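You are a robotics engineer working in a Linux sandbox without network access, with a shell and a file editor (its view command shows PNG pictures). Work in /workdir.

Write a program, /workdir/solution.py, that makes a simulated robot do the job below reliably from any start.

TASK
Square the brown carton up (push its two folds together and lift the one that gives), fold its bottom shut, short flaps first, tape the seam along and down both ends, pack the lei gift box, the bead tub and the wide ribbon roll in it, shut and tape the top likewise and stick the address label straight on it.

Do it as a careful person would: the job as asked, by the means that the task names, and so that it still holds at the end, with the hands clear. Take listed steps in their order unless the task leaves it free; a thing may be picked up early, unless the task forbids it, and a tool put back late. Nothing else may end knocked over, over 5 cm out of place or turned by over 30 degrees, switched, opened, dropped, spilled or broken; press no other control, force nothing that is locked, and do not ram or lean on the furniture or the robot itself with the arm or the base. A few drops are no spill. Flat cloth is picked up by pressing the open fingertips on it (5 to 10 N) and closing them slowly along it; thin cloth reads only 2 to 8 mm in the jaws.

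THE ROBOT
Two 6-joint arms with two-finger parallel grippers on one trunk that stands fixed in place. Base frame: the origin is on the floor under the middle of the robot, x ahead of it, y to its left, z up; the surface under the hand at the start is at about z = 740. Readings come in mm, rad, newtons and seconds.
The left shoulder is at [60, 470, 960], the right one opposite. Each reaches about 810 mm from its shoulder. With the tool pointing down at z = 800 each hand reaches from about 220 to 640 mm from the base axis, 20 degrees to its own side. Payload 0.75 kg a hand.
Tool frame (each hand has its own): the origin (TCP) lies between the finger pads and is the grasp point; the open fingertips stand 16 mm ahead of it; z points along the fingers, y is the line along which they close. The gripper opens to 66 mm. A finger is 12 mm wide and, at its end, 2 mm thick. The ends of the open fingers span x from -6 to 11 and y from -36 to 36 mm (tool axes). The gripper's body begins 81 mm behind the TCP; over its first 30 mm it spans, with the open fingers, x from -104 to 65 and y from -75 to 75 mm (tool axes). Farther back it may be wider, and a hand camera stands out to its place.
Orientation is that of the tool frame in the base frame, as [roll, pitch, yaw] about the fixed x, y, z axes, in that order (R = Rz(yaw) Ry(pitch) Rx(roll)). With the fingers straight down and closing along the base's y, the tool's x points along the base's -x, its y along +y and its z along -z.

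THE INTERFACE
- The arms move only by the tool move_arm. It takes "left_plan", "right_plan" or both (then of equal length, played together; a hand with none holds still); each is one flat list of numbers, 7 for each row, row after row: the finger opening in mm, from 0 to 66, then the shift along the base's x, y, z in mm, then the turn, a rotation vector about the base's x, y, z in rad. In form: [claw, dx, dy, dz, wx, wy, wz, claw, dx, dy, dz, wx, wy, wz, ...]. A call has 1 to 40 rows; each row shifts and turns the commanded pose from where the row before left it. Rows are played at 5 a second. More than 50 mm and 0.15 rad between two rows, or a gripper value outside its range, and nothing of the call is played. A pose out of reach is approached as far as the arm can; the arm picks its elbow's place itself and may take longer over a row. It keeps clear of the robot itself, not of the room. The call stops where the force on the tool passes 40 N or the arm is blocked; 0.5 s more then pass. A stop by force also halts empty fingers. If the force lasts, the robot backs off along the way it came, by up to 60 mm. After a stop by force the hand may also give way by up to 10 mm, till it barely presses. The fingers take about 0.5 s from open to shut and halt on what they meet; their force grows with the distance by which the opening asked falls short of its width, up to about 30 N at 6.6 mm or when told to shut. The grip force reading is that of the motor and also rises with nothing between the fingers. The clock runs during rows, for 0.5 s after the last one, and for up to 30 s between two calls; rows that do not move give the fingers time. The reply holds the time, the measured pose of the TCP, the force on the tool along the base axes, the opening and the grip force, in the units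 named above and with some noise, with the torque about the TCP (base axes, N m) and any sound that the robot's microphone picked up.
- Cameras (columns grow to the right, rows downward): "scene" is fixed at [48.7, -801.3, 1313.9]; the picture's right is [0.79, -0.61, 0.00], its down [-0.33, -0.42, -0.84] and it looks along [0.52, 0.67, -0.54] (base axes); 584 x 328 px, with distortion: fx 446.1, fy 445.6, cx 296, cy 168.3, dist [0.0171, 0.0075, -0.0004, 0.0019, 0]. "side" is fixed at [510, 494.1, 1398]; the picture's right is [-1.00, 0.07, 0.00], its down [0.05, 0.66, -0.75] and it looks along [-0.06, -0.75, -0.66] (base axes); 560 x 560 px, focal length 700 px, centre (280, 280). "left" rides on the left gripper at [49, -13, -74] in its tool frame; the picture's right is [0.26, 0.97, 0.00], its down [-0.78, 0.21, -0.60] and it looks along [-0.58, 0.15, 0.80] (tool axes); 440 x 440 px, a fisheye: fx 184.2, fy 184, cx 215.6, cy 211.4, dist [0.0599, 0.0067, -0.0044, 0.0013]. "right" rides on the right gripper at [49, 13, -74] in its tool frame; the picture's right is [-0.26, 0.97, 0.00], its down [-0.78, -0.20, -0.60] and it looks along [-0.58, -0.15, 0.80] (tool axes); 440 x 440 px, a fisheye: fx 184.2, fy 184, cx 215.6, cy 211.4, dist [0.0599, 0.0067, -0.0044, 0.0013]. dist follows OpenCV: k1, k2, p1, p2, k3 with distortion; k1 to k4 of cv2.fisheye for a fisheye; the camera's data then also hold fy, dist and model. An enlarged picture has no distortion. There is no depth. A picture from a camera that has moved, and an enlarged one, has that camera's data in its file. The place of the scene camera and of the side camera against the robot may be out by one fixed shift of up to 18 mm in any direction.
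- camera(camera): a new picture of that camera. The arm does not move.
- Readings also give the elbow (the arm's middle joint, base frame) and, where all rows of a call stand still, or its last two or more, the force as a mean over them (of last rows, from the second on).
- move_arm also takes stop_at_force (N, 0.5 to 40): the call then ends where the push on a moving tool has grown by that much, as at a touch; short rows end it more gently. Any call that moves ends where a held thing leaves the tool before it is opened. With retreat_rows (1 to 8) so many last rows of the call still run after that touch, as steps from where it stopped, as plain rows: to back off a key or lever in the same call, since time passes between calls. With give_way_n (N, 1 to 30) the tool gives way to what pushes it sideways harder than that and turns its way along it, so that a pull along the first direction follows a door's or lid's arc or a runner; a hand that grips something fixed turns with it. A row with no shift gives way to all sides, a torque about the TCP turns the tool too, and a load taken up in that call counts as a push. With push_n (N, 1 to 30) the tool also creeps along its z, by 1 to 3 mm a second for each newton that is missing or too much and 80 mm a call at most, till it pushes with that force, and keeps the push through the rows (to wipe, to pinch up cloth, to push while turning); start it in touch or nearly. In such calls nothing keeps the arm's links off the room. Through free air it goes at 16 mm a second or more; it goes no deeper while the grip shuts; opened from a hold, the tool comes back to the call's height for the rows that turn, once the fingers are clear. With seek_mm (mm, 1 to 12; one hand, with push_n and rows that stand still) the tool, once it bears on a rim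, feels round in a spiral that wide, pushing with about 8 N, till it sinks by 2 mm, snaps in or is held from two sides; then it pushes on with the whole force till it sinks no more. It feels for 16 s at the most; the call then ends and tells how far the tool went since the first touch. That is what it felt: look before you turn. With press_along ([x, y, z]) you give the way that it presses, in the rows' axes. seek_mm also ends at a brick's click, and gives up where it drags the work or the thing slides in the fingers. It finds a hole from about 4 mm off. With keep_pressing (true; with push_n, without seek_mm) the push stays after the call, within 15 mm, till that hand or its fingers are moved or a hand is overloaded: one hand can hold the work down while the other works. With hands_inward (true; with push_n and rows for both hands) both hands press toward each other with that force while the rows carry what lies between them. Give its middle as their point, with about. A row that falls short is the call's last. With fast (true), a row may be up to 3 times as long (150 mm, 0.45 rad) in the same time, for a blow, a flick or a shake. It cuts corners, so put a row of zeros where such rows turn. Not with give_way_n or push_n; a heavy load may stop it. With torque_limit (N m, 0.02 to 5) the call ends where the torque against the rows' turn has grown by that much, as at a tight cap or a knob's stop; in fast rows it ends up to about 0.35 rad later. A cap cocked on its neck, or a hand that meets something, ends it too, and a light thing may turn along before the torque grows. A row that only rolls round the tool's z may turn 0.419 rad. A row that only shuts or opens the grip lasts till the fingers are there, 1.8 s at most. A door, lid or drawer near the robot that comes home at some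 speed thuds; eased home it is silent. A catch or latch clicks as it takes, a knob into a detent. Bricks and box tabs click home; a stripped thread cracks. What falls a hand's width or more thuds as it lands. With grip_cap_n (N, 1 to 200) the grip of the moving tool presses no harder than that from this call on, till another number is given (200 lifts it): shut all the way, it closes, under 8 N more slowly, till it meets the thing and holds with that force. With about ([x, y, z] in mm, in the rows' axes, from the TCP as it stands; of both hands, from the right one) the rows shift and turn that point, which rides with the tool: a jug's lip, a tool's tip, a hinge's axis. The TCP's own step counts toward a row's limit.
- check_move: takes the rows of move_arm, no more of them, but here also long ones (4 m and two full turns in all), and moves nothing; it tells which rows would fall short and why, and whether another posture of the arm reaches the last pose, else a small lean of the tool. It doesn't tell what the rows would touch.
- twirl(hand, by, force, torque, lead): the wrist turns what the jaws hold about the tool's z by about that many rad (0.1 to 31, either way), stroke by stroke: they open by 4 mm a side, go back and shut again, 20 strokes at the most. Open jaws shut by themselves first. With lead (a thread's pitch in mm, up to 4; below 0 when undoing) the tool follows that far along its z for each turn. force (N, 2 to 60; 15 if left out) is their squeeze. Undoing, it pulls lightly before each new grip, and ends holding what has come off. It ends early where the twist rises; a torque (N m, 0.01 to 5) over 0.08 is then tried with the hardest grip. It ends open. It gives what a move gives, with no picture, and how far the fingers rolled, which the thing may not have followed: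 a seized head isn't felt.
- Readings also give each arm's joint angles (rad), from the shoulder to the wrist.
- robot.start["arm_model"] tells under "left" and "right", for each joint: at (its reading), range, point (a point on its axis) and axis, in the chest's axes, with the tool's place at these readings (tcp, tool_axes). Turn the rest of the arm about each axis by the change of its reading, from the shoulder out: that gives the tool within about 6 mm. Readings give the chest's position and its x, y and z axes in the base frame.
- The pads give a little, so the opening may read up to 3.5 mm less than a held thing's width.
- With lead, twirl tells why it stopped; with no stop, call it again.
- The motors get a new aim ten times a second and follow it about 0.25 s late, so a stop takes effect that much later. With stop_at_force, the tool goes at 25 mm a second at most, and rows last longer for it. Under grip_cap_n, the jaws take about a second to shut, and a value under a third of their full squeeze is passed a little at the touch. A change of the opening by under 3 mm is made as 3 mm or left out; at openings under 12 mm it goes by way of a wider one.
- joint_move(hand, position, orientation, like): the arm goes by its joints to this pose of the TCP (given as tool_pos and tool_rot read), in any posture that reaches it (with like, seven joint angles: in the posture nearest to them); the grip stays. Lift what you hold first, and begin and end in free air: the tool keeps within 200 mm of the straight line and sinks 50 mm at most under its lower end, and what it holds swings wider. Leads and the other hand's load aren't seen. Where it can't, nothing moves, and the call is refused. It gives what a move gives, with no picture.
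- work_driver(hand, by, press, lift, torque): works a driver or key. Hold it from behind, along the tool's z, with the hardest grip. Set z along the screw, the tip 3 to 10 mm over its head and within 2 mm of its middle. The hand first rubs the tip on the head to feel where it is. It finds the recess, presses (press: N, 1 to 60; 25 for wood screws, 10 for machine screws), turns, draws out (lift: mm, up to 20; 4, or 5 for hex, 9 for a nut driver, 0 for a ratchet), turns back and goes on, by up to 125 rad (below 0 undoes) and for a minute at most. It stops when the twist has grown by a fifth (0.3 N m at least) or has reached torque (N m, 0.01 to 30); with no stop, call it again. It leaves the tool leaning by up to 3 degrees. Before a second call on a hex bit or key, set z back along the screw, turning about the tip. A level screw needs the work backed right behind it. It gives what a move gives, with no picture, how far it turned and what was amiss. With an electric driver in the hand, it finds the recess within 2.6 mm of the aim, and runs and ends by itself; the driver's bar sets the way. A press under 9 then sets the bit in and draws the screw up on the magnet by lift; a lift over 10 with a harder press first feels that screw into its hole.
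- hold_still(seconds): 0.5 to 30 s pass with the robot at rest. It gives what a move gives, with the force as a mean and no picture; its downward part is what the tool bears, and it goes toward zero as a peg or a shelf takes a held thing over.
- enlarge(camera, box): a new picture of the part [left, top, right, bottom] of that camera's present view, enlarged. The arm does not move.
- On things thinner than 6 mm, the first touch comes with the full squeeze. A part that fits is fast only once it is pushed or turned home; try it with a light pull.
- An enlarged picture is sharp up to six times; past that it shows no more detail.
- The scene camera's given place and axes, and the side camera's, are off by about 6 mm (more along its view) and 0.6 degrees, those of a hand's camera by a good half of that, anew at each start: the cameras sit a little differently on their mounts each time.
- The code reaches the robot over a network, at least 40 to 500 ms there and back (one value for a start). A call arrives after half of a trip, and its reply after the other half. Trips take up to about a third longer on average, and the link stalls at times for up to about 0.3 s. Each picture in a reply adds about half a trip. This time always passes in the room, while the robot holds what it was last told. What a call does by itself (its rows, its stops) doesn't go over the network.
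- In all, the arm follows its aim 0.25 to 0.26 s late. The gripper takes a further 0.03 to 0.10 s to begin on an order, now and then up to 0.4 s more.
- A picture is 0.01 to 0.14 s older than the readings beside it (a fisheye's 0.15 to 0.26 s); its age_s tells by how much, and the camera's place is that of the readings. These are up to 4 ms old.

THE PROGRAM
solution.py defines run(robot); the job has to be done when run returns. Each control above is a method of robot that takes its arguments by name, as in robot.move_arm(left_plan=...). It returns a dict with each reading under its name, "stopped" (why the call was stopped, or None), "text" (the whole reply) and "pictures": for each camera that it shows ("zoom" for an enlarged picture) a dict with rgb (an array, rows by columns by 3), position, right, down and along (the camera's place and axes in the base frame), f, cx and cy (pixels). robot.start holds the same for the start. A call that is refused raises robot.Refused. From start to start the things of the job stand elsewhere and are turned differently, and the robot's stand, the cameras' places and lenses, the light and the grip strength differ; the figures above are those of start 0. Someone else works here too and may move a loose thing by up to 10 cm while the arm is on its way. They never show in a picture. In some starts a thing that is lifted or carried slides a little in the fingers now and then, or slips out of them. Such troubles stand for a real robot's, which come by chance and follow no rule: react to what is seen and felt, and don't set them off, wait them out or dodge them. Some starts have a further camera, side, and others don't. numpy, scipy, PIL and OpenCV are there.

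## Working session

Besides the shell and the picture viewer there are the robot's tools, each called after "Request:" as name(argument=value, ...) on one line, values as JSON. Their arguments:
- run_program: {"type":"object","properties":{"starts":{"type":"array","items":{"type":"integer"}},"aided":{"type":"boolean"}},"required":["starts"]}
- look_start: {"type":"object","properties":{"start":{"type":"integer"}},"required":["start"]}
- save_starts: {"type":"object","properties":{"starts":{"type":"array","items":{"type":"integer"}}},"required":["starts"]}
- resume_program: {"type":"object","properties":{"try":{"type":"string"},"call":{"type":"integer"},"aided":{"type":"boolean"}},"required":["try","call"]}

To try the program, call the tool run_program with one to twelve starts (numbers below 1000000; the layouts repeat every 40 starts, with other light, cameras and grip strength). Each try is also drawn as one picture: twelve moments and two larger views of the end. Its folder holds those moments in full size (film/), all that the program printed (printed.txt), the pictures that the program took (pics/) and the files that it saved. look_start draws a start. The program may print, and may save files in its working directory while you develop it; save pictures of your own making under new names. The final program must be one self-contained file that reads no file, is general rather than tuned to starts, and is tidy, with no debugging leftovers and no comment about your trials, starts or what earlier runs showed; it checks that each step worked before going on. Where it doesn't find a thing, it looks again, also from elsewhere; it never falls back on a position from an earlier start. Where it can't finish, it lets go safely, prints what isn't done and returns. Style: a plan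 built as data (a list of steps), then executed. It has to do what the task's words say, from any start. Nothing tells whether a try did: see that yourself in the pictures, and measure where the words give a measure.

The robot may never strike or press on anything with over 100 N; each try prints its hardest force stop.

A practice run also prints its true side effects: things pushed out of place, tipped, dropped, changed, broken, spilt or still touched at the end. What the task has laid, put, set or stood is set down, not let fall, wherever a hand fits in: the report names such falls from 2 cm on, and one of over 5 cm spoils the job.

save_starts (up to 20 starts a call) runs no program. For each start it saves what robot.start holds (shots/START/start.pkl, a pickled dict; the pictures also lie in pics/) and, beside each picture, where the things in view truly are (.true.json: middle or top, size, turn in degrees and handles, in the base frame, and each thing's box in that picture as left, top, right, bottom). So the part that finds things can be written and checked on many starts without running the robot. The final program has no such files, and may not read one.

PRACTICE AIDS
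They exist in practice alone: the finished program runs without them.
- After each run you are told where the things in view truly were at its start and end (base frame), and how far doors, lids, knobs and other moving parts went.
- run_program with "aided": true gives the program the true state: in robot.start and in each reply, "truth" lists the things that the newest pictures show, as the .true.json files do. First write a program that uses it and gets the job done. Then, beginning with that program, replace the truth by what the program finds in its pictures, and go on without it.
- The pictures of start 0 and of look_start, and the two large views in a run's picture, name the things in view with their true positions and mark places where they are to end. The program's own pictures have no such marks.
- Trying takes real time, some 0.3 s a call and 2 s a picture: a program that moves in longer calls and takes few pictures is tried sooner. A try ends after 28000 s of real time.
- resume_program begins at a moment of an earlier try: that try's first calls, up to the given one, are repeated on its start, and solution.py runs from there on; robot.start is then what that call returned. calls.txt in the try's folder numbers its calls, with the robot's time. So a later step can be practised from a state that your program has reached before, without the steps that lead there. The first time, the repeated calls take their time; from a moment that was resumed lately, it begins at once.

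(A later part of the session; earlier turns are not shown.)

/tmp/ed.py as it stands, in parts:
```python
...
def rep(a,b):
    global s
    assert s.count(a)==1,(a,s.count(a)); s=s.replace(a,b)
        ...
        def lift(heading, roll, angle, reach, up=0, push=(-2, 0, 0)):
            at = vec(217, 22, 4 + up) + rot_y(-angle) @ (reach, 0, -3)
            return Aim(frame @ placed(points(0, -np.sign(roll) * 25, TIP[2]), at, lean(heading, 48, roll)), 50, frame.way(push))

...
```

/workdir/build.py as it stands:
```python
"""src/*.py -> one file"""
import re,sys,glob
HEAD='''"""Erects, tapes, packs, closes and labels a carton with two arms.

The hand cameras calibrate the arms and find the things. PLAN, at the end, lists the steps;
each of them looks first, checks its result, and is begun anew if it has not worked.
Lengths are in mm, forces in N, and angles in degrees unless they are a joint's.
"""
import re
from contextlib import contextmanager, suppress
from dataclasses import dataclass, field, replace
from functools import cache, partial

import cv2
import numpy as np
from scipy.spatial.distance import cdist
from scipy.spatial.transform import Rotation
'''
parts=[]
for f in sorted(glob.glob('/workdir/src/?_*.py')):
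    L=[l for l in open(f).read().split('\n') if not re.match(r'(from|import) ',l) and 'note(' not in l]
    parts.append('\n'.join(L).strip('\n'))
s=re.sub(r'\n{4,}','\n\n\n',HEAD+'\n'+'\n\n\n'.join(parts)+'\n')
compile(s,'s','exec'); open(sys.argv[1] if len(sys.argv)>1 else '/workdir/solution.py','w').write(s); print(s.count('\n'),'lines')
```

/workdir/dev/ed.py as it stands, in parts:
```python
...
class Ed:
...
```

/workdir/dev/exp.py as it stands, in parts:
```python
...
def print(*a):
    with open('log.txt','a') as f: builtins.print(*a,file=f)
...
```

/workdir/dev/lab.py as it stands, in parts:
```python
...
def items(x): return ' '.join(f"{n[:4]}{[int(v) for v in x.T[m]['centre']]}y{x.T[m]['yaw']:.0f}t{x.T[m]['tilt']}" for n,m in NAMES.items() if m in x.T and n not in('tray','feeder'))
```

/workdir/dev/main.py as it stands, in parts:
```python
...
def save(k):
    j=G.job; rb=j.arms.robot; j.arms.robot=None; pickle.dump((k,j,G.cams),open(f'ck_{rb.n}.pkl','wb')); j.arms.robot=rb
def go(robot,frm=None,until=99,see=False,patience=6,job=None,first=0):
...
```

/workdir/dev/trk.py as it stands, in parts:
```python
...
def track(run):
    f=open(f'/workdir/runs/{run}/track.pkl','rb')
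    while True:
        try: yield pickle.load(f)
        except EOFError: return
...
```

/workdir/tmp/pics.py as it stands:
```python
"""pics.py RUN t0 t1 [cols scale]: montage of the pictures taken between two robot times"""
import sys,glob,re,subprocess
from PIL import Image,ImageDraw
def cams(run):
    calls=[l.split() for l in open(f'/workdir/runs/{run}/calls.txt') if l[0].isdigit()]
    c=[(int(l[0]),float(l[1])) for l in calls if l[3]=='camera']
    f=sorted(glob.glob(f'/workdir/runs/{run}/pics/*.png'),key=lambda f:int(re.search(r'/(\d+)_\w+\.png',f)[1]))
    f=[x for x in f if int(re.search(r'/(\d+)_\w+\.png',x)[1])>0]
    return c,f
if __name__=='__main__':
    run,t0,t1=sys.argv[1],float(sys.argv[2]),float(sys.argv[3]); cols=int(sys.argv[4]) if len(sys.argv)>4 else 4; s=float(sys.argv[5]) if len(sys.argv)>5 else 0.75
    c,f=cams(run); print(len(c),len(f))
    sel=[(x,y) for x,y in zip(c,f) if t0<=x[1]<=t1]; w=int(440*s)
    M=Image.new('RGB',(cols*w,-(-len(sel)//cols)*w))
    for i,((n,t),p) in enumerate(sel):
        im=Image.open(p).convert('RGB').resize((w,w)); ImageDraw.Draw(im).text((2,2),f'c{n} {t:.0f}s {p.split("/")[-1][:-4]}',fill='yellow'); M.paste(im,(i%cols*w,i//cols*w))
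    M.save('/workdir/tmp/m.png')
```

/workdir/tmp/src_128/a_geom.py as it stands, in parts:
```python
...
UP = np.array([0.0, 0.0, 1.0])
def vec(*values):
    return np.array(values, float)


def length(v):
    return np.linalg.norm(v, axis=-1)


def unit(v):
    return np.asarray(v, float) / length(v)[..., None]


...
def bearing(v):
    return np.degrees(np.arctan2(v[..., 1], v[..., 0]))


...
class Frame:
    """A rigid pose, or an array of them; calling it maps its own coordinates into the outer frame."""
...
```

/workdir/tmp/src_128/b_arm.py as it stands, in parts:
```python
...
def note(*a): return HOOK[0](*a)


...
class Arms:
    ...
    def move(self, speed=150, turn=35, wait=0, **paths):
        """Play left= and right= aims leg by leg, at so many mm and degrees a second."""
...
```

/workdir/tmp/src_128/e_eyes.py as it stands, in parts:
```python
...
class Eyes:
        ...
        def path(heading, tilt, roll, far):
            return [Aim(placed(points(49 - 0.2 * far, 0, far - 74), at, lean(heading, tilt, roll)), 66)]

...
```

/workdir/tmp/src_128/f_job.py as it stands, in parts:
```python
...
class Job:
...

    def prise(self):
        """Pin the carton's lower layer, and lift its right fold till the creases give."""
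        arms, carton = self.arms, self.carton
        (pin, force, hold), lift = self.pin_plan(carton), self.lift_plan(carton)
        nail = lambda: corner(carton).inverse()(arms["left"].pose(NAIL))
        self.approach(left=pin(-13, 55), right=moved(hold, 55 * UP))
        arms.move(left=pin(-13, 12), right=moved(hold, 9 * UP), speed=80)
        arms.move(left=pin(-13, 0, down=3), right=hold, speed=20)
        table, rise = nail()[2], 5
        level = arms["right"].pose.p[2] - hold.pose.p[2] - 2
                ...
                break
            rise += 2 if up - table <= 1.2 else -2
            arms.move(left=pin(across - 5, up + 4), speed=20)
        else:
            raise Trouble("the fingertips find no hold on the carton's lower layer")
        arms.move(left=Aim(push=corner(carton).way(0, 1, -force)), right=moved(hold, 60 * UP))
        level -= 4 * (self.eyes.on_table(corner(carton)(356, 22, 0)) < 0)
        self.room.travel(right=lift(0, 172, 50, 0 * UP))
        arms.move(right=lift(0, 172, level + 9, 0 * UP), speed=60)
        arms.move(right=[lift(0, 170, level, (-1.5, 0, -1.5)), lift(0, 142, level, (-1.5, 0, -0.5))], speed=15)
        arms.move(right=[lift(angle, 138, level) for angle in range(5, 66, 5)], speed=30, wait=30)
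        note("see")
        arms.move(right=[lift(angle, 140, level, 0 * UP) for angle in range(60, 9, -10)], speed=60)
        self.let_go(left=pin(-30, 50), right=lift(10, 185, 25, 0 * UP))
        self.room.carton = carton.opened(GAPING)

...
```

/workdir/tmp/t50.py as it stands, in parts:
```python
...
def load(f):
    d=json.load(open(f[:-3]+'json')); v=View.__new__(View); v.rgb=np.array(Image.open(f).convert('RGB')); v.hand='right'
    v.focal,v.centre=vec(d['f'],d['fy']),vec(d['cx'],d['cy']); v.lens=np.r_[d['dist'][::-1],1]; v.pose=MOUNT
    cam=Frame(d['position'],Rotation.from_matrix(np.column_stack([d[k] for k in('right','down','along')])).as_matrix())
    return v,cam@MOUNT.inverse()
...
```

```bash
cd /workdir && grep -n "track" dev/main.py | cut -c1-220; cat > tmp/t63.py <<'E'
import sys; sys.path.insert(0,'/workdir/dev')
import pickle, numpy as np
t=pickle.load(open('runs/127_start99/track.pkl','rb'))
print(type(t),len(t)); x=t[143] if isinstance(t,list) else list(t.items())[143]
print(str(x)[:1200])
E
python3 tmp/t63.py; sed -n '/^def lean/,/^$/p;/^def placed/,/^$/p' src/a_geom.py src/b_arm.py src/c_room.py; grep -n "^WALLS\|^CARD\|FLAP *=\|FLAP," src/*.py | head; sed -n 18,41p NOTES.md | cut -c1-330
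```

```text
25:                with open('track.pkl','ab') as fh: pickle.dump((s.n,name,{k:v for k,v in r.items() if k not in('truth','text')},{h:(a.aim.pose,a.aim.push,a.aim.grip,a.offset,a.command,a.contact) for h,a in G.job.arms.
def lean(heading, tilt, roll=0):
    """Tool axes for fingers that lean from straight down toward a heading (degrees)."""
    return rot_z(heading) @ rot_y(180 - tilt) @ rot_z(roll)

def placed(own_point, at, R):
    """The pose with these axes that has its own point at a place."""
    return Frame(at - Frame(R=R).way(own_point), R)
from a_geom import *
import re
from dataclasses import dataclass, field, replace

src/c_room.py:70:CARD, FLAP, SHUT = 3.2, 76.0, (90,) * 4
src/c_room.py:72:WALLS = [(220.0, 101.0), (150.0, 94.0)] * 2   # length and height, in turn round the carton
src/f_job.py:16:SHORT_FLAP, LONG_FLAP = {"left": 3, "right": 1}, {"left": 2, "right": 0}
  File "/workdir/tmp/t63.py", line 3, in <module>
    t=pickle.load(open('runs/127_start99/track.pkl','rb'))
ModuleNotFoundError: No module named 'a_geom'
```

```bash
cd /workdir && cat > tmp/t63.py <<'E'
import sys; sys.path.insert(0,'/workdir/dev'); sys.path.insert(0,'/workdir/src')
import pickle, glob, re, numpy as np
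from f_job import *
def load(p):
    out=[]
    with open(p,'rb') as f:
        try:
            while 1: out.append(pickle.load(f))
        except EOFError: pass
    return out
R=[]
for d in sorted(glob.glob('runs/12[0-47]_start*')):
    try: t=load(d+'/track.pkl')
    except Exception as e: continue
    for i,x in enumerate(t):
        n,name,r,a=x[:4]
        if name!='move_arm' or i<2: continue
        pose,push,grip,off,cmd,con=a['right'][:6]
        if grip==50 and abs(length(push)-length(vec(1.5,0,.5)))<0.01 and (t[i-1][3]['right'][2]==50 and length(t[i-1][3]['right'][1])<0.01):
            def tool(r):
                return Frame(np.array(r['right_tool_pos']),Rotation.from_euler('xyz',r['right_tool_rot']).as_matrix())
            way=unit(push*(1,1,0)); side=np.cross(UP,way); B=np.array([way,side,UP])
            p0=t[i-1]; tips=[pose(0,s*25,16) for s in (1,-1)]; s=(1,-1)[int(tips[1][2]<tips[0][2])]; tip=vec(0,25*s,16)
            moved_=tool(r)(tip)-tool(p0[2])(tip); want=pose(tip)-p0[3]['right'][0](tip)
            F=B@(np.array(r['right_force'])-np.array(p0[2]['right_force']))
            R.append((bool(r['stopped']),d[5:],n,pose(tip)[2],(B@moved_).round(0),(B@want).round(0),F.round(0),round(bearing(pose.R[:,2])-bearing(way)),s,pose(tip)[:2].round(),round(bearing(way)),round(np.degrees(np.arccos(-pose.R[2,2])))))
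for r in sorted(R,key=lambda r:(r[0],r[6][0])): print('%d %-12s %3d z%.1f'%r[:4],*r[4:])
E
python3 tmp/t63.py | cut -c1-140
```

```text
0 122_start21  142 z736.6 [ 16. -10.  -9.] [30.  0. -9.] [-21.   2.  18.] 0 -1 [ 321. -351.] 79 56
0 120_start0   139 z739.3 [ 21.  -9. -10.] [30.  0. -9.] [-20.  -1.  13.] 0 -1 [ 300. -410.] 74 56
0 123_start20  145 z738.9 [ 16. -11.  -8.] [30.  0. -9.] [-18.   4.  16.] 0 -1 [ 338. -306.] 82 56
0 122_start17  171 z739.5 [19. -7. -8.] [30.  0. -9.] [-17.  -1.  15.] 0 -1 [ 325. -346.] 81 56
0 124_start52  146 z738.6 [ 16. -10.  -8.] [30. -0. -9.] [-17.   4.  16.] 0 -1 [ 321. -346.] 78 56
0 127_start81  132 z737.5 [24. -7. -8.] [30.  0. -9.] [-15.  -1.  14.] 20 -1 [ 290. -341.] 68 56
0 124_start38  201 z739.7 [24. -2. -9.] [30. -0. -9.] [-14.   3.  14.] 0 -1 [ 318. -311.] 77 56
0 123_start25  145 z740.9 [ 26.  -5. -10.] [30. -0. -9.] [-13.  -3.  10.] 20 -1 [ 281. -321.] 68 56
0 124_start60  144 z738.4 [20. -9. -8.] [30. -0. -9.] [-12.   1.  11.] 0 -1 [ 337. -306.] 82 56
0 127_start90  271 z741.3 [24. -2. -9.] [30.  0. -9.] [-12.  -2.   6.] 40 -1 [ 245. -442.] 69 56
0 120_start4   144 z742.9 [ 24.  -2. -11.] [30. -0. -9.] [-11.  -0.   3.] 40 -1 [ 253. -386.] 70 56
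0 123_start10  214 z741.8 [24. -6. -9.] [30. -0. -9.] [-11.  -4.  10.] 40 -1 [ 244. -355.] 69 56
0 127_start83  132 z742.9 [ 23.  -4. -10.] [30.  0. -9.] [-11.   2.  11.] 0 -1 [ 317. -324.] 77 56
0 122_start28  144 z738.0 [23. -8. -9.] [30.  0. -9.] [-10.  -1.   8.] 0 -1 [ 312. -350.] 79 56
0 124_start48  131 z740.2 [24. -4. -6.] [30.  0. -9.] [-10.   2.  10.] 0 -1 [ 295. -337.] 78 56
0 122_start23  142 z737.9 [ 22. -10.  -7.] [30. -0. -9.] [-9. -2.  6.] 0 -1 [ 316. -381.] 79 56
0 122_start26  142 z739.0 [21. -7. -8.] [30.  0. -9.] [-9.  1. 13.] 0 -1 [ 357. -297.] 85 56
0 124_start39  150 z742.3 [25. -1. -8.] [30.  0. -9.] [-9. -1.  3.] 0 -1 [ 289. -429.] 77 56
0 123_start31  157 z740.4 [25. -5. -8.] [30.  0. -9.] [-8. -0.  6.] 0 -1 [ 324. -337.] 72 56
0 120_start1   129 z737.8 [27. -3. -8.] [30. -0. -9.] [-7. -2.  4.] 20 -1 [ 289. -340.] 68 56
0 122_start24  141 z740.1 [28. -1. -8.] [30. -0. -9.] [-7.  3.  6.] 0 -1 [ 311. -325.] 73 56
0 123_start34  131 z742.2 [27. -2. -8.] [30.  0. -9.] [-7. -2.  5.] 0 -1 [ 357. -369.] 81 56
0 123_start35  143 z741.2 [29. -0. -8.] [30.  0. -9.] [-7.  3.  5.] 0 -1 [ 312. -312.] 75 56
0 120_start11  141 z739.7 [28. -2. -8.] [30. -0. -9.] [-6. -1.  2.] 0 -1 [ 315. -416.] 75 56
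0 120_start12  141 z739.5 [24. -4. -9.] [30.  0. -9.] [-6.  0.  3.] 0 -1 [ 322. -348.] 78 56
0 120_start9   142 z737.7 [26. -4. -8.] [30. -0. -9.] [-6. -0.  3.] 0 -1 [ 295. -363.] 73 56
0 122_start14  141 z739.8 [27. -3. -9.] [30.  0. -9.] [-6. -1.  1.] 20 -1 [ 281. -370.] 72 56
0 124_start70  144 z744.4 [25. -1. -9.] [30.  0. -9.] [-6. -1.  2.] 0 -1 [ 340. -369.] 81 56
0 127_start102 144 z741.4 [27. -1. -8.] [30. -0. -9.] [-6. -0.  3.] 0 -1 [ 322. -367.] 82 56
0 120_start6   169 z740.5 [ 28.  -2. -10.] [30.  0. -9.] [-5. -1.  1.] 0 -1 [ 305. -364.] 73 56
0 122_start18  149 z742.8 [28. -1. -9.] [30. -0. -9.] [-5. -3. -2.] 0 -1 [ 322. -362.] 85 56
0 122_start22  148 z740.3 [29. -2. -9.] [30.  0. -9.] [-5. -1. -1.] 0 -1 [ 330. -377.] 85 56
0 123_start30  145 z744.1 [26. -3. -9.] [30. -0. -9.] [-5. -4.  2.] 0 -1 [ 338. -369.] 82 56
0 123_start33  145 z744.1 [27. -2. -9.] [30. -0. -9.] [-5. -2.  2.] 0 -1 [ 330. -341.] 82 56
0 127_start88  145 z739.3 [28. -5. -8.] [30.  0. -9.] [-5. -0.  2.] 0 -1 [ 303. -321.] 74 56
0 127_start95  151 z742.6 [27. -5. -9.] [30. -0. -9.] [-5. -1.  3.] 0 -1 [ 330. -319.] 70 56
0 127_start99  200 z744.6 [27. -1. -9.] [30.  0. -9.] [-5.  0.  3.] 10 -1 [ 295. -344.] 73 56
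0 120_start2   144 z739.5 [27. -3. -7.] [30.  0. -9.] [-4. -0.  3.] 0 -1 [ 320. -343.] 80 56
0 120_start5   141 z739.7 [30.  1. -8.] [30.  0. -9.] [-4. -0.  2.] 0 -1 [ 351. -310.] 83 56
0 123_start15  144 z744.0 [29. -0. -9.] [30. -0. -9.] [-4.  2.  5.] 0 -1 [ 331. -321.] 70 56
0 123_start27  145 z739.9 [27. -3. -9.] [30. -0. -9.] [-4. -0. -0.] 0 -1 [ 348. -296.] 82 56
0 123_start8   130 z739.8 [28. -4. -8.] [30.  0. -9.] [-4. -3.  3.] 0 -1 [ 296. -336.] 79 56
0 124_start62  157 z741.3 [26. -4. -7.] [30. -0. -9.] [-4. -3.  2.] 0 -1 [ 325. -367.] 83 56
0 127_start96  133 z744.7 [ 27.  -1. -10.] [30. -0. -9.] [-4. -2. -2.] 0 -1 [ 371. -331.] 88 56
0 120_start7   142 z738.4 [29. -0. -8.] [30. -0. -9.] [-3.  1. -0.] 0 -1 [ 304. -311.] 75 56
0 124_start37  178 z739.2 [28. -2. -6.] [30. -0. -9.] [-3. -2.  1.] 0 -1 [ 352. -366.] 90 56
0 124_start59  144 z743.5 [29. -0. -9.] [30.  0. -9.] [-3.  1. -1.] 0 -1 [ 297. -345.] 73 56
0 120_start3   130 z743.0 [ 29.  -0. -10.] [30. -0. -9.] [-2. -0. -1.] 0 -1 [ 318. -323.] 77 56
0 122_start16  131 z745.4 [ 28.  -1. -10.] [30. -0. -9.] [-2. -3. -4.] 0 -1 [ 372. -332.] 88 56
0 124_start36  144 z741.4 [29. -1. -9.] [30. -0. -9.] [-2.  1. -3.] 10 -1 [ 295. -306.] 67 56
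0 124_start56  131 z743.1 [ 29.  -1. -10.] [30.  0. -9.] [-2. -3. -2.] 0 -1 [ 371. -331.] 88 56
0 123_start32  144 z743.7 [ 28.   1. -10.] [30. -0. -9.] [-1. -1. -0.] 0 -1 [ 314. -319.] 78 56
0 124_start53  158 z736.3 [ 30.   0. -11.] [30.  0. -9.] [-1. -4. -4.] 40 -1 [ 258. -453.] 72 56
0 122_start19  143 z743.8 [30.  0. -8.] [30. -0. -9.] [-0. -1. -1.] 0 -1 [ 296. -345.] 73 56
0 122_start29  144 z737.0 [30. -1. -7.] [30.  0. -9.] [-0. -2. -2.] 0 -1 [ 394. -302.] 91 56
0 120_start13  167 z736.7 [ 30.  -1. -10.] [30.  0. -9.] [ 1. -2. -2.] 20 -1 [ 281. -416.] 72 56
1 122_start17  143 z739.4 [16. -8. -7.] [30.  0. -9.] [ 0. -1. -1.] 0 -1 [ 325. -346.] 81 56
1 124_start38  173 z739.5 [ 4. -2. -6.] [30.  0. -9.] [ 0. -2.  2.] 0 -1 [ 319. -315.] 77 56
1 127_start99  144 z744.7 [16. -7. -8.] [30. -0. -9.] [ 0.  0. -1.] 10 -1 [ 294. -348.] 74 56
1 123_start31  129 z740.4 [19. -6. -9.] [30.  0. -9.] [ 2. -1. -1.] 0 -1 [ 324. -339.] 72 56
1 124_start38  145 z739.2 [ 6. -5. -6.] [30. -0. -9.] [ 2. -3. -1.] 0 -1 [ 320. -316.] 77 56
1 127_start99  172 z744.4 [ 23.  -6. -10.] [30.  0. -9.] [ 2. -1. -1.] 10 -1 [ 294. -345.] 73 56
1 120_start6   143 z740.4 [10. -6. -9.] [30. -0. -9.] [ 3. -2.  0.] 0 -1 [ 303. -367.] 74 56
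```

```bash
cd /workdir
for a in "103 1740 1776" "105 1826 1860" "107 1668 1700" "130 455 510"; do set -- $a; echo "== $1"; awk -v a=$2 -v b=$3 '$2+0>=a && $2+0<=b {printf "%s:%s:%s ", $1,$2,substr($4,1,4)}' runs/128_start$1/calls.txt; echo; python3 tmp/pics.py 128_start$1 $2 $3 8 0.42 >/dev/null; cp tmp/m.png tmp/m$1.png; done
python3 -c "
from PIL import Image
I=[Image.open(f'/workdir/tmp/m{s}.png') for s in (103,105,107,130)]
M=Image.new('RGB',(I[0].width,sum(i.height+6 for i in I)),'white'); y=0
for i in I: M.paste(i,(0,y)); y+=i.height+6
M.save('/workdir/tmp/m.png')"; sed -n '/    def let_go/,/^$/p;/^def countering/,/^$/p' src/f_job.py; sed -n '/    def read(self/,/^$/p;/    def settle/,/^$/p' src/b_arm.py
```

```text
== 103
847:1741.9:move 848:1744.0:move 849:1745.1:hold 850:1745.1:came 851:1747.2:move 852:1748.2:hold 853:1748.3:came 854:1750.2:move 855:1751.2:hold 856:1751.3:came 857:1755.4:move 858:1756.4:hold 859:1756.5:came 860:1758.1:move 861:1759.2:hold 862:1759.2:came 863:1762.3:move 864:1767.1:move 865:1767.9:move 866:1768.6:move 867:1769.7:hold 868:1769.7:came 869:1771.3:move 870:1772.1:move 871:1772.8:move 872:1773.6:move 873:1775.1:hold 874:1775.9:move 
== 105
824:1830.1:move 825:1831.3:hold 826:1831.4:came 827:1833.0:move 828:1834.2:hold 829:1834.6:came 830:1835.8:move 831:1837.0:hold 832:1837.1:came 833:1840.3:move 834:1849.7:move 835:1850.5:move 836:1851.4:move 837:1852.3:move 838:1853.5:hold 839:1853.6:came 840:1855.2:move 841:1856.0:move 842:1856.9:move 843:1857.8:move 844:1859.4:hold 
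== 107
790:1668.5:hold 791:1668.5:came 792:1670.6:move 793:1671.7:hold 794:1671.7:came 795:1673.6:move 796:1674.7:hold 797:1674.7:came 798:1679.0:move 799:1680.1:hold 800:1680.1:came 801:1681.8:move 802:1682.9:hold 803:1682.9:came 804:1686.0:move 805:1690.7:move 806:1691.5:move 807:1692.2:move 808:1693.3:hold 809:1693.3:came 810:1695.7:move 811:1696.5:move 812:1697.3:move 813:1698.2:move 814:1699.8:hold 
== 130
163:455.1:move 164:456.3:move 165:458.4:move 166:459.7:move 167:461.4:move 168:466.5:move 169:468.2:move 170:471.9:move 171:475.9:move 172:477.2:move 173:479.2:hold 174:481.9:move 175:483.1:join 176:485.9:move 177:487.0:join 178:492.4:move 179:493.8:hold 180:494.2:came 181:494.8:came 182:501.9:move 183:502.9:move 184:504.4:hold 185:504.9:came 186:507.8:move 187:509.2:move 
def countering(hold, aim):
    """A hold that takes up its share of the other hand's push."""
    return replace(hold, push=hold.push - aim.push * (0.6, 0.6, 0))

    def let_go(self, **aims):
        """Ease the hands' pushes and part the fingers, so that they drag nothing along, and draw them back."""
        paths = {}
        for hand, aim in aims.items():
            arm = self.arms[hand]
            eased = Aim(arm.pose.shifted(-5 * unit(arm.aim.push - 0.1 * UP)), arm.aim.grip)
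            paths[hand] = [eased] + [moved(each, 0, max(each.grip, 12)) for each in [eased] * 3 + [aim]]
        self.arms.move(**paths, speed=80)

    def read(self, reading):
        get = lambda name: reading[f"{self.hand}_{name}"]
        self.reading = Frame(get("tool_pos"), Rotation.from_euler("xyz", get("tool_rot")).as_matrix())
        self.force = np.array(reading.get(f"{self.hand}_mean force") or get("force"), float)   # note(
        self.width = get("width")
        self.joints = np.delete(get("joint angles"), 2) * JOINT_SIGNS[self.hand]

    def read(self, reply):
        self.time = reply["time"]
        for arm in self.arm.values():
            arm.read(reply)
        return reply

    def settle(self, *hands, within=1.5, tries=2):
        """Trim the commands until the free-standing tools read as aimed."""
        for _ in range(tries):
            off = [h for h in hands if np.linalg.norm(self[h].pose.p - self[h].aim.pose.p) > within]
            if not off:
                return
            for hand in off:
                arm = self[hand]
                arm.trim += 0.8 * np.clip(arm.q - posture(hand, arm.pose, arm.aim.flip)[0], -0.03, 0.03)
            self.move(**{hand: self[hand].aim for hand in off})
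```

View /workdir/tmp/m.png

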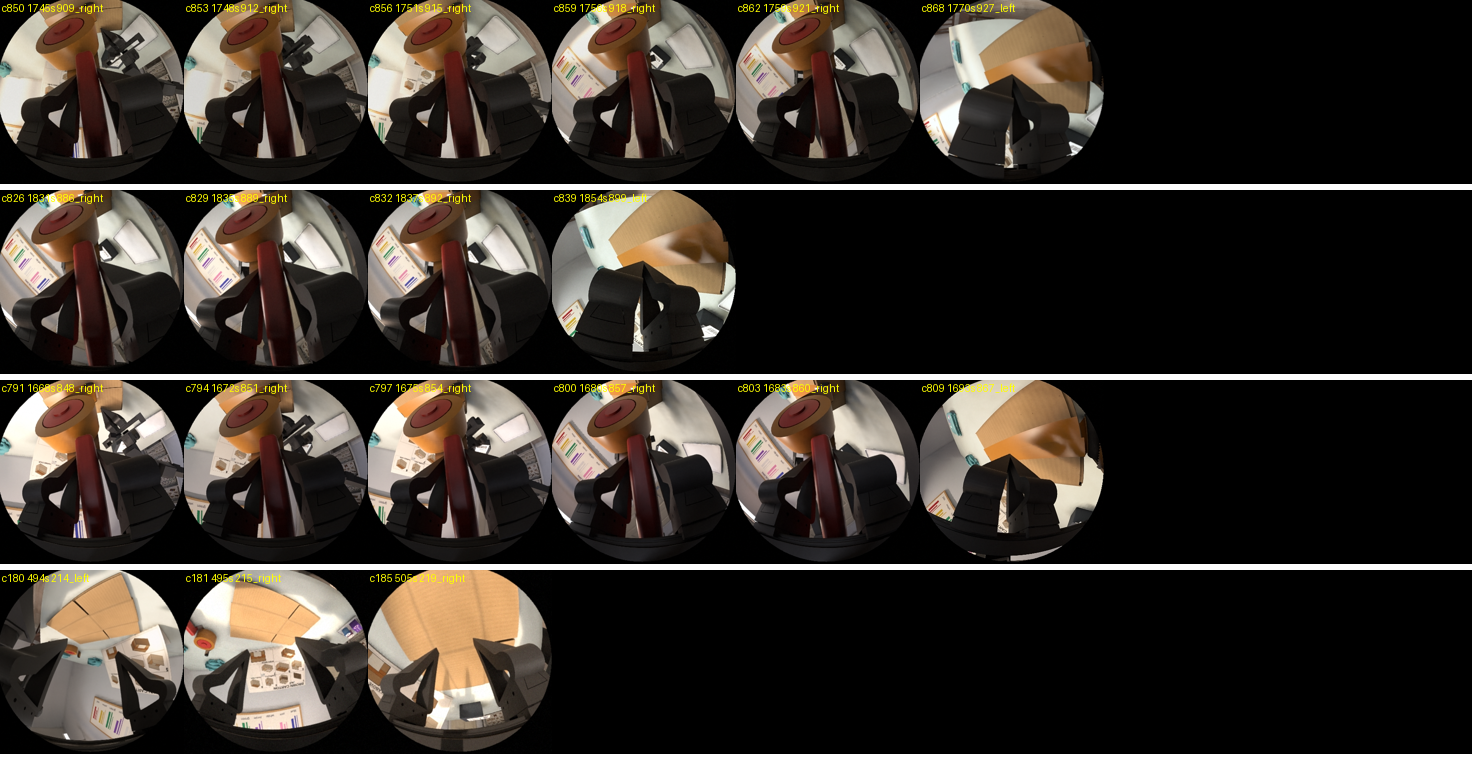

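```bash
cd /workdir && grep -H "other arm\|was blocked" runs/12[0-47]_start*/log.txt runs/12[568]_start*/printed.txt | cut -c1-215 | grep -v STOP | head -20; sed -n '/    def choose/,/    def travel/p' src/c_room.py | head -90; sed -n '/^def arm_balls/,/^$/p' src/c_room.py; grep -n "^def apart" -A8 src/c_room.py
```

```text
runs/120_start11/log.txt:531 TROUBLE a move ended early: {'left': 'row 19 (row 19: the arm would meet the other arm; short by 4.0 mm and 0.017 rad)'} ['pack:662', 'seek:270', 'look_at:111', 'travel:294', 'move:195',
runs/120_start13/log.txt:540 TROUBLE a move ended early: {'right': 'row 1 (row 1: the arm would meet the other arm; short by 11.0 mm and 0.017 rad)'} ['tape:828', 'roll:789', 'move:195', 'play:218'] 
runs/120_start4/log.txt:406 TROUBLE a move ended early: {'left': 'row 1 (row 1: the arm would meet the other arm; short by 3.0 mm and 0.0 rad)'} ['tape:828', 'roll:789', 'move:195', 'play:218'] 
runs/120_start4/log.txt:423 TROUBLE a move ended early: stopped in row 8 (right hand): the arm was blocked; the commanded pose is now the measured one ['recover:182', 'lay_gun_down:751', 'travel:294', 'move:195', 'p
runs/122_start22/log.txt:505    short {'left': 'row 6 (row 6: the arm would meet the other arm; short by 6.0 mm and 0.017 rad)', 'right': 'row 6 (row 6: the arm would meet the other arm; s
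runs/122_start22/log.txt:506    short {'left': 'row 1 (row 1: the arm would meet the other arm; short by 6.0 mm and 0.017 rad)', 'right': 'row 1 (row 1: the arm would meet the other arm; s
runs/122_start22/log.txt:1412    short {'right': 'row 6 (row 6: the arm would meet the other arm; short by 9.0 mm and 0.0 rad)'}
runs/123_start30/log.txt:392    short {'left': 'row 6 (row 6: the arm would meet the other arm; short by 5.0 mm and 0.017 rad)'}
runs/123_start30/log.txt:393    short {'left': 'row 1 (row 1: the arm would meet the other arm; short by 6.0 mm and 0.017 rad)'}
runs/123_start30/log.txt:396    short {'left': 'row 6 (row 6: the arm would meet the other arm; short by 7.0 mm and 0.017 rad)', 'right': 'row 6 (row 6: the arm would meet the other arm; s
runs/123_start30/log.txt:397    short {'left': 'row 1 (row 1: the arm would meet the other arm; short by 7.0 mm and 0.017 rad)', 'right': 'row 1 (row 1: the arm would meet the other arm; s
runs/124_start36/log.txt:799    short {'right': 'row 8 (row 8: the arm would meet the other arm; short by 11.0 mm and 0.017 rad)'}
runs/124_start36/log.txt:800    short {'left': 'row 2 (row 2: the arm would meet the other arm; short by 7.0 mm and 0.017 rad)'}
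runs/124_start36/log.txt:807    short {'right': 'row 7 (row 7: the arm would meet the other arm; short by 7.0 mm and 0.0 rad)'}
runs/124_start36/log.txt:808    short {'right': 'row 1 (row 1: the arm would meet the other arm; short by 15.0 mm and 0.017 rad)'}
runs/124_start36/log.txt:809    short {'left': 'row 1 (row 1: the arm would meet the other arm; short by 4.0 mm and 0.0 rad)'}
runs/124_start36/log.txt:810 TROUBLE a move ended early: stopped in row 1 (left hand): the arm was blocked (arm near the other arm); the commanded pose is now the measured one ['tape:909', 'roll:867', 'move:212', 'p
runs/124_start52/log.txt:961    short {'right': 'row 7 (row 7: the arm would meet the other arm; short by 10.0 mm and 0.035 rad)'}
runs/124_start53/log.txt:720    short {'left': 'row 8 (row 8: the arm would meet the other arm; short by 4.0 mm and 0.017 rad)'}
runs/124_start56/log.txt:851    short {'right': 'row 10 (row 10: the arm would meet the other arm; short by 5.0 mm and 0.0 rad)'}
    def choose(self, hand, path, options, cost=0, beside=None, without=(), flips=(1, -1), tips=-9):
        """Of the lists of aims path(*option), one for each column of options, the easiest to follow.

        With beside, the other hand follows those aims meanwhile; if it is empty, that hand is left out.
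        The fingertips may touch things, unless tips gives the room for them to keep.
        """
        arm, other = self.arms[hand], OTHER[hand]
        flip = np.repeat(flips, options.shape[1])
        whim = 0.1 * max(self.failures - 1, 0) * np.random.default_rng(self.failures).random(options.shape[1])
        cost = np.tile(cost + whim - np.min(cost + whim), len(flips)) + 0.03 * (flip != arm.aim.flip)
        options, count = np.tile(options, len(flips)), len(flip)
        aims = path(*options)
        beside = [self.arms[other].aim] if beside is None else beside
        solved = [posture(hand, aim.pose.shifted(np.zeros((count, 3))), flip) for aim in aims]
        q, reach = np.array([q for q, _ in solved]), np.min([spare for _, spare in solved], 0) - 8
        low, high = JOINT_RANGE.T + arm.offset
        travel = np.degrees(np.minimum(q - low, high - q).min((0, 2))) - 7
        travel -= 99 * (np.abs(np.diff(q, axis=0)).max((0, 2), initial=0) > 2)
        margins = np.column_stack([reach, np.degrees(abs(q[..., 4]).min(0)) - 17, travel, np.full(count, 99)])

        @cache
        def around(i):
            """What is in the way of an aim, and the other arm as commanded, which the robot itself keeps clear of."""
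            blocks = self.blocks(aims[i].carton, without)
            if not beside:
                return blocks, None, None
            aim = beside[min(i, len(beside) - 1)]
            commanded = self.arms[other].pushing(posture(other, aim.pose, aim.flip)[0], aim.push)
            return blocks, self.balls(other, aim), arm_balls(other, commanded, aim.grip)

        unseen, strains = np.ones(count, bool), lambda: self.strains(margins) + cost
        spare = min(99, self.limit - self.strain)
        while unseen[best := strains().argmin()] and strains()[best] < (worst := strains()[~unseen].min(initial=spare)):
            some = np.flatnonzero(unseen)[np.argsort(strains()[unseen], kind="stable")[:64]]
            unseen[some] = False
            for i in np.arange(-1, len(aims) - 1) % len(aims):
                some = some[strains()[some] < worst]
                if len(some):
                    balls = arm_balls(hand, q[i, some], max(aims[i].grip, arm.holds), arm.cargo)
                    balls[..., 3] = np.maximum(balls[..., 3], tips)
                    room = distances(balls, *around(i)[:2])
                    room = np.where((balls[..., 3] < 6) & (room > 0), 99, room).min(1)
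                    balls = arm_balls(hand, arm.believed(q[i, some], aims[i].push), aims[i].grip, grown=False)
                    room = np.minimum(room, distances(balls[:, :-LINK_BALLS], PLATFORM[:1]).min(1) - 8)
                    if beside and np.any(aims[i].push):
                        balls = arm_balls(hand, arm.pushing(q[i, some], aims[i].push), aims[i].grip)
                        room = np.minimum(room, distances(balls, [], around(i)[2]).min(1) - 6)
                    margins[some, 3] = np.minimum(margins[some, 3], room)
        self.margins = margins[best]   # note(
        self.chosen = options[:, best]
        self.bear(strains()[best], f"{hand} arm")
        return [replace(aim, flip=flip[best]) for aim in path(*self.chosen)]

    def best_spot(self, plan, spots, cost, patience=45):
        """Of the columns of spots, one where plan(*spot) is easy for its cost: sought at random, and round the best."""
        scaled = spots.T / (np.ptp(spots, axis=1) + 1)
        order = np.argsort(cost.argsort().argsort() * np.random.default_rng(0).random(len(cost)) ** 2)
        for self.safe in (self.SAFE, self.BARE):
            untried, best, idle = list(order), None, 0
            while untried and (best is None or idle < patience):
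                i = untried.pop(0 if best is None or idle % 3 else length(scaled[untried] - scaled[best]).argmin())
                self.strain, self.least, idle = 0, self.safe, idle + (cost[i] < self.limit)
                with suppress(Trouble):
                    self.bear(cost[i], "carton")
                    plan(*spots[:, i])
                    best, idle, self.limit = i, 0, self.strain - 0.02
            self.limit, self.least = np.inf, self.BARE
            if best is not None:
                return spots[:, best]
        raise Trouble("there is no free place on the table")

    def way(self, hand, aim, others):
        """Postures that lead to an aim through free air: straight, or else up, round and down again."""
        arm, blocks, random = self.arms[hand], self.blocks(), np.random.default_rng(0)
        start, end = arm.q, posture(hand, aim.pose, aim.flip)[0]

        def room(q, wide=0):
            balls = arm_balls(hand, q, max(aim.grip, arm.holds), arm.cargo)
            balls[..., 3] = np.maximum(balls[..., 3], 10) + wide * (abs(q[..., 4:5]) < 0.25)
            return balls[..., :3], distances(balls, blocks, others)

        def clear(q, slope):
            """Parts that begin or end close to something have to draw away from it steadily."""
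            places, left = room(q, 200 * slope)
            needed = [there - 2 + slope * length(places - place) for place, there in ends]
            return np.all(left >= np.minimum(10 if slope else 0, np.minimum(*needed)))

        def detour(spread):
            slants = random.normal(0, random.choice((0.25, 2 * spread)), (2, 3))
            rises = random.uniform(-50, 220, (2, 1)).clip(0, 700 * spread) * unit(UP + slants)
def arm_balls(hand, q, width, cargo=np.zeros((0, 4)), grown=True):
    """The whole arm as balls, each grown by the room that it is to keep: none at the fingertips."""
    tool, (shoulder, _, elbow, wrist, _, _), _ = chain(hand, q)
    fingers = FINGER_BALLS + (0, width / 2, 0, 0)
    balls = np.vstack([fingers, fingers * (1, -1, 1, 1), BODY_BALLS])
    balls[:, 3] += grown * np.minimum(0.11 * (16 - balls[:, 2]) - 4, 12)
    balls = np.vstack([balls, cargo])
    links = np.concatenate([np.linspace(wrist, elbow, 9)[1:], np.linspace(elbow, shoulder, 8)[1:4]])
    centres = np.concatenate([tool.p[..., None, :] + balls[:, :3] @ np.swapaxes(tool.R, -1, -2),
                              np.moveaxis(links, 0, -2)], -2)
    radii = np.r_[balls[:, 3], np.full(LINK_BALLS, 46)]
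    return np.concatenate([centres, np.broadcast_to(radii[:, None], centres[..., :1].shape)], -1)
```

```bash
cd /workdir && cat > tmp/e14.py <<'E'
from ed import *
with Ed('b_arm') as e:
    e.rep('''        self.force = np.array(reading.get(f"{self.hand}_mean force") or get("force"), float)   # note(
        self.width = get("width")
''', '''        self.force, self.width = vec(*get("force")), get("width")
''')
with Ed('f_job') as e:
    e.rep('''        arms.move(right=lift(0, 172, level + 9, 0 * UP), speed=60)
        arms.move(right=[lift(0, 170, level, (-1.5, 0, -1.5)), lift(0, 142, level, (-1.5, 0, -0.5))], speed=15)
''', '''        level = self.slip_under(lift, level)
''')
    e.rep('''    def prise(self):
''', '''    def slip_under(self, lift, level):
        """Slide the right hand's lower finger under the fold, and ease it up where it would stick to the table."""
        self.arms.move(right=lift(0, 172, level + 9, 0 * UP), speed=60)
        reach, free = 170, self.arms["right"].force[2]
        for _ in range(11):
            self.arms.move(right=lift(0, reach, level, (-1.5, 0, -1)), speed=15)
            note("under", reach, level, self.arms["right"].force[2] - free)
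            if self.arms["right"].force[2] - free > 8:
                level += 1.2
            elif (reach := reach - 7) < 142:
                break
        return level

    def prise(self):
''')
E
PYTHONPATH=dev python3 tmp/e14.py && grep -n "^def vec" -A3 src/a_geom.py && grep -n "def go" -A22 dev/main.py | cut -c1-200 && timeout 250 env UNTIL=3 ./dry.sh 124_start53 | cut -c1-500
```

```text
9:def vec(*values):
10-    return np.array(values, float)
11-
12-
99:def go(robot,frm=None,until=99,see=False,patience=6,job=None,first=0):
100-    G.see,G.patience,G.troubles=see,patience,0
101-    if frm:
102-        k,job,G.cams=pickle.load(open(f'/workdir/runs/{frm[0]}/ck_{frm[1]}.pkl','rb')); G.rb=job.arms.robot=Spy(robot,frm[1]); job.__dict__.setdefault('gun_place',job.eyes.poses['gun']); first=fir
103-    else:
104-        G.rb=Spy(robot); job=job or Job(G.rb); job.arms.robot=G.rb
105-        G.cams={c:{k:v for k,v in p.items() if k!='rgb'} for c,p in robot.start.get('pictures',{}).items() if c in('side','scene')}
106-    G.job=job
107-    try:
108-        for k in range(first,min(until,len(PLAN))):
109-            log('==',k,PLAN[k][0],'t%.0f'%G.rb.r['time'],time.strftime('%H:%M'))
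110-            if not attempt(job,*PLAN[k]): log('GAVE UP'); return
111-            save(k+1)
112-        log('END t%.0f'%G.rb.r['time'],time.strftime('%H:%M'))
113-    except KeyboardInterrupt: log('ABORT')
114-    except Exception: log('CRASH',[f"{f.name}:{f.lineno}" for f in traceback.extract_tb(sys.exc_info()[2])],repr(sys.exc_info()[1]))
115-def ctx(robot,frm):
116-    G.see,G.patience,G.troubles=True,0,0
117-    G.k,job,G.cams=pickle.load(open(f'/workdir/runs/{frm[0]}/ck_{frm[1]}.pkl','rb')); G.rb=job.arms.robot=Spy(robot,frm[1]); job.__dict__.setdefault('gun_place',job.eyes.poses['gun']); G.job=job
118-    return job
119-def guarded(f):
120-    def g(robot):
121-        try: f(robot)
#### 124_start53
[1] width 0; [2] spot bring (435,-260,-68,1) s0.0 1s; spot bring (405,-310,-110,1) s17.6 50s; under 170 -6.0 0.0; under 163 -6.0 0.0; under 156 -6.0 0.0; under 149 -6.0 0.0; under 142 -6.0 0.0; inside (65,12,7); END t161 04:14; 
```

```bash
cd /workdir && python3 build.py tmp/sol_129.py && awk 'length>120' tmp/sol_129.py; cat > solution.py <<'E'
import sys; sys.path.insert(0,'/workdir/dev')
import main
def run(robot): main.go(robot, see=False, until=3, patience=6)
E
```

```text
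2343 lines
```

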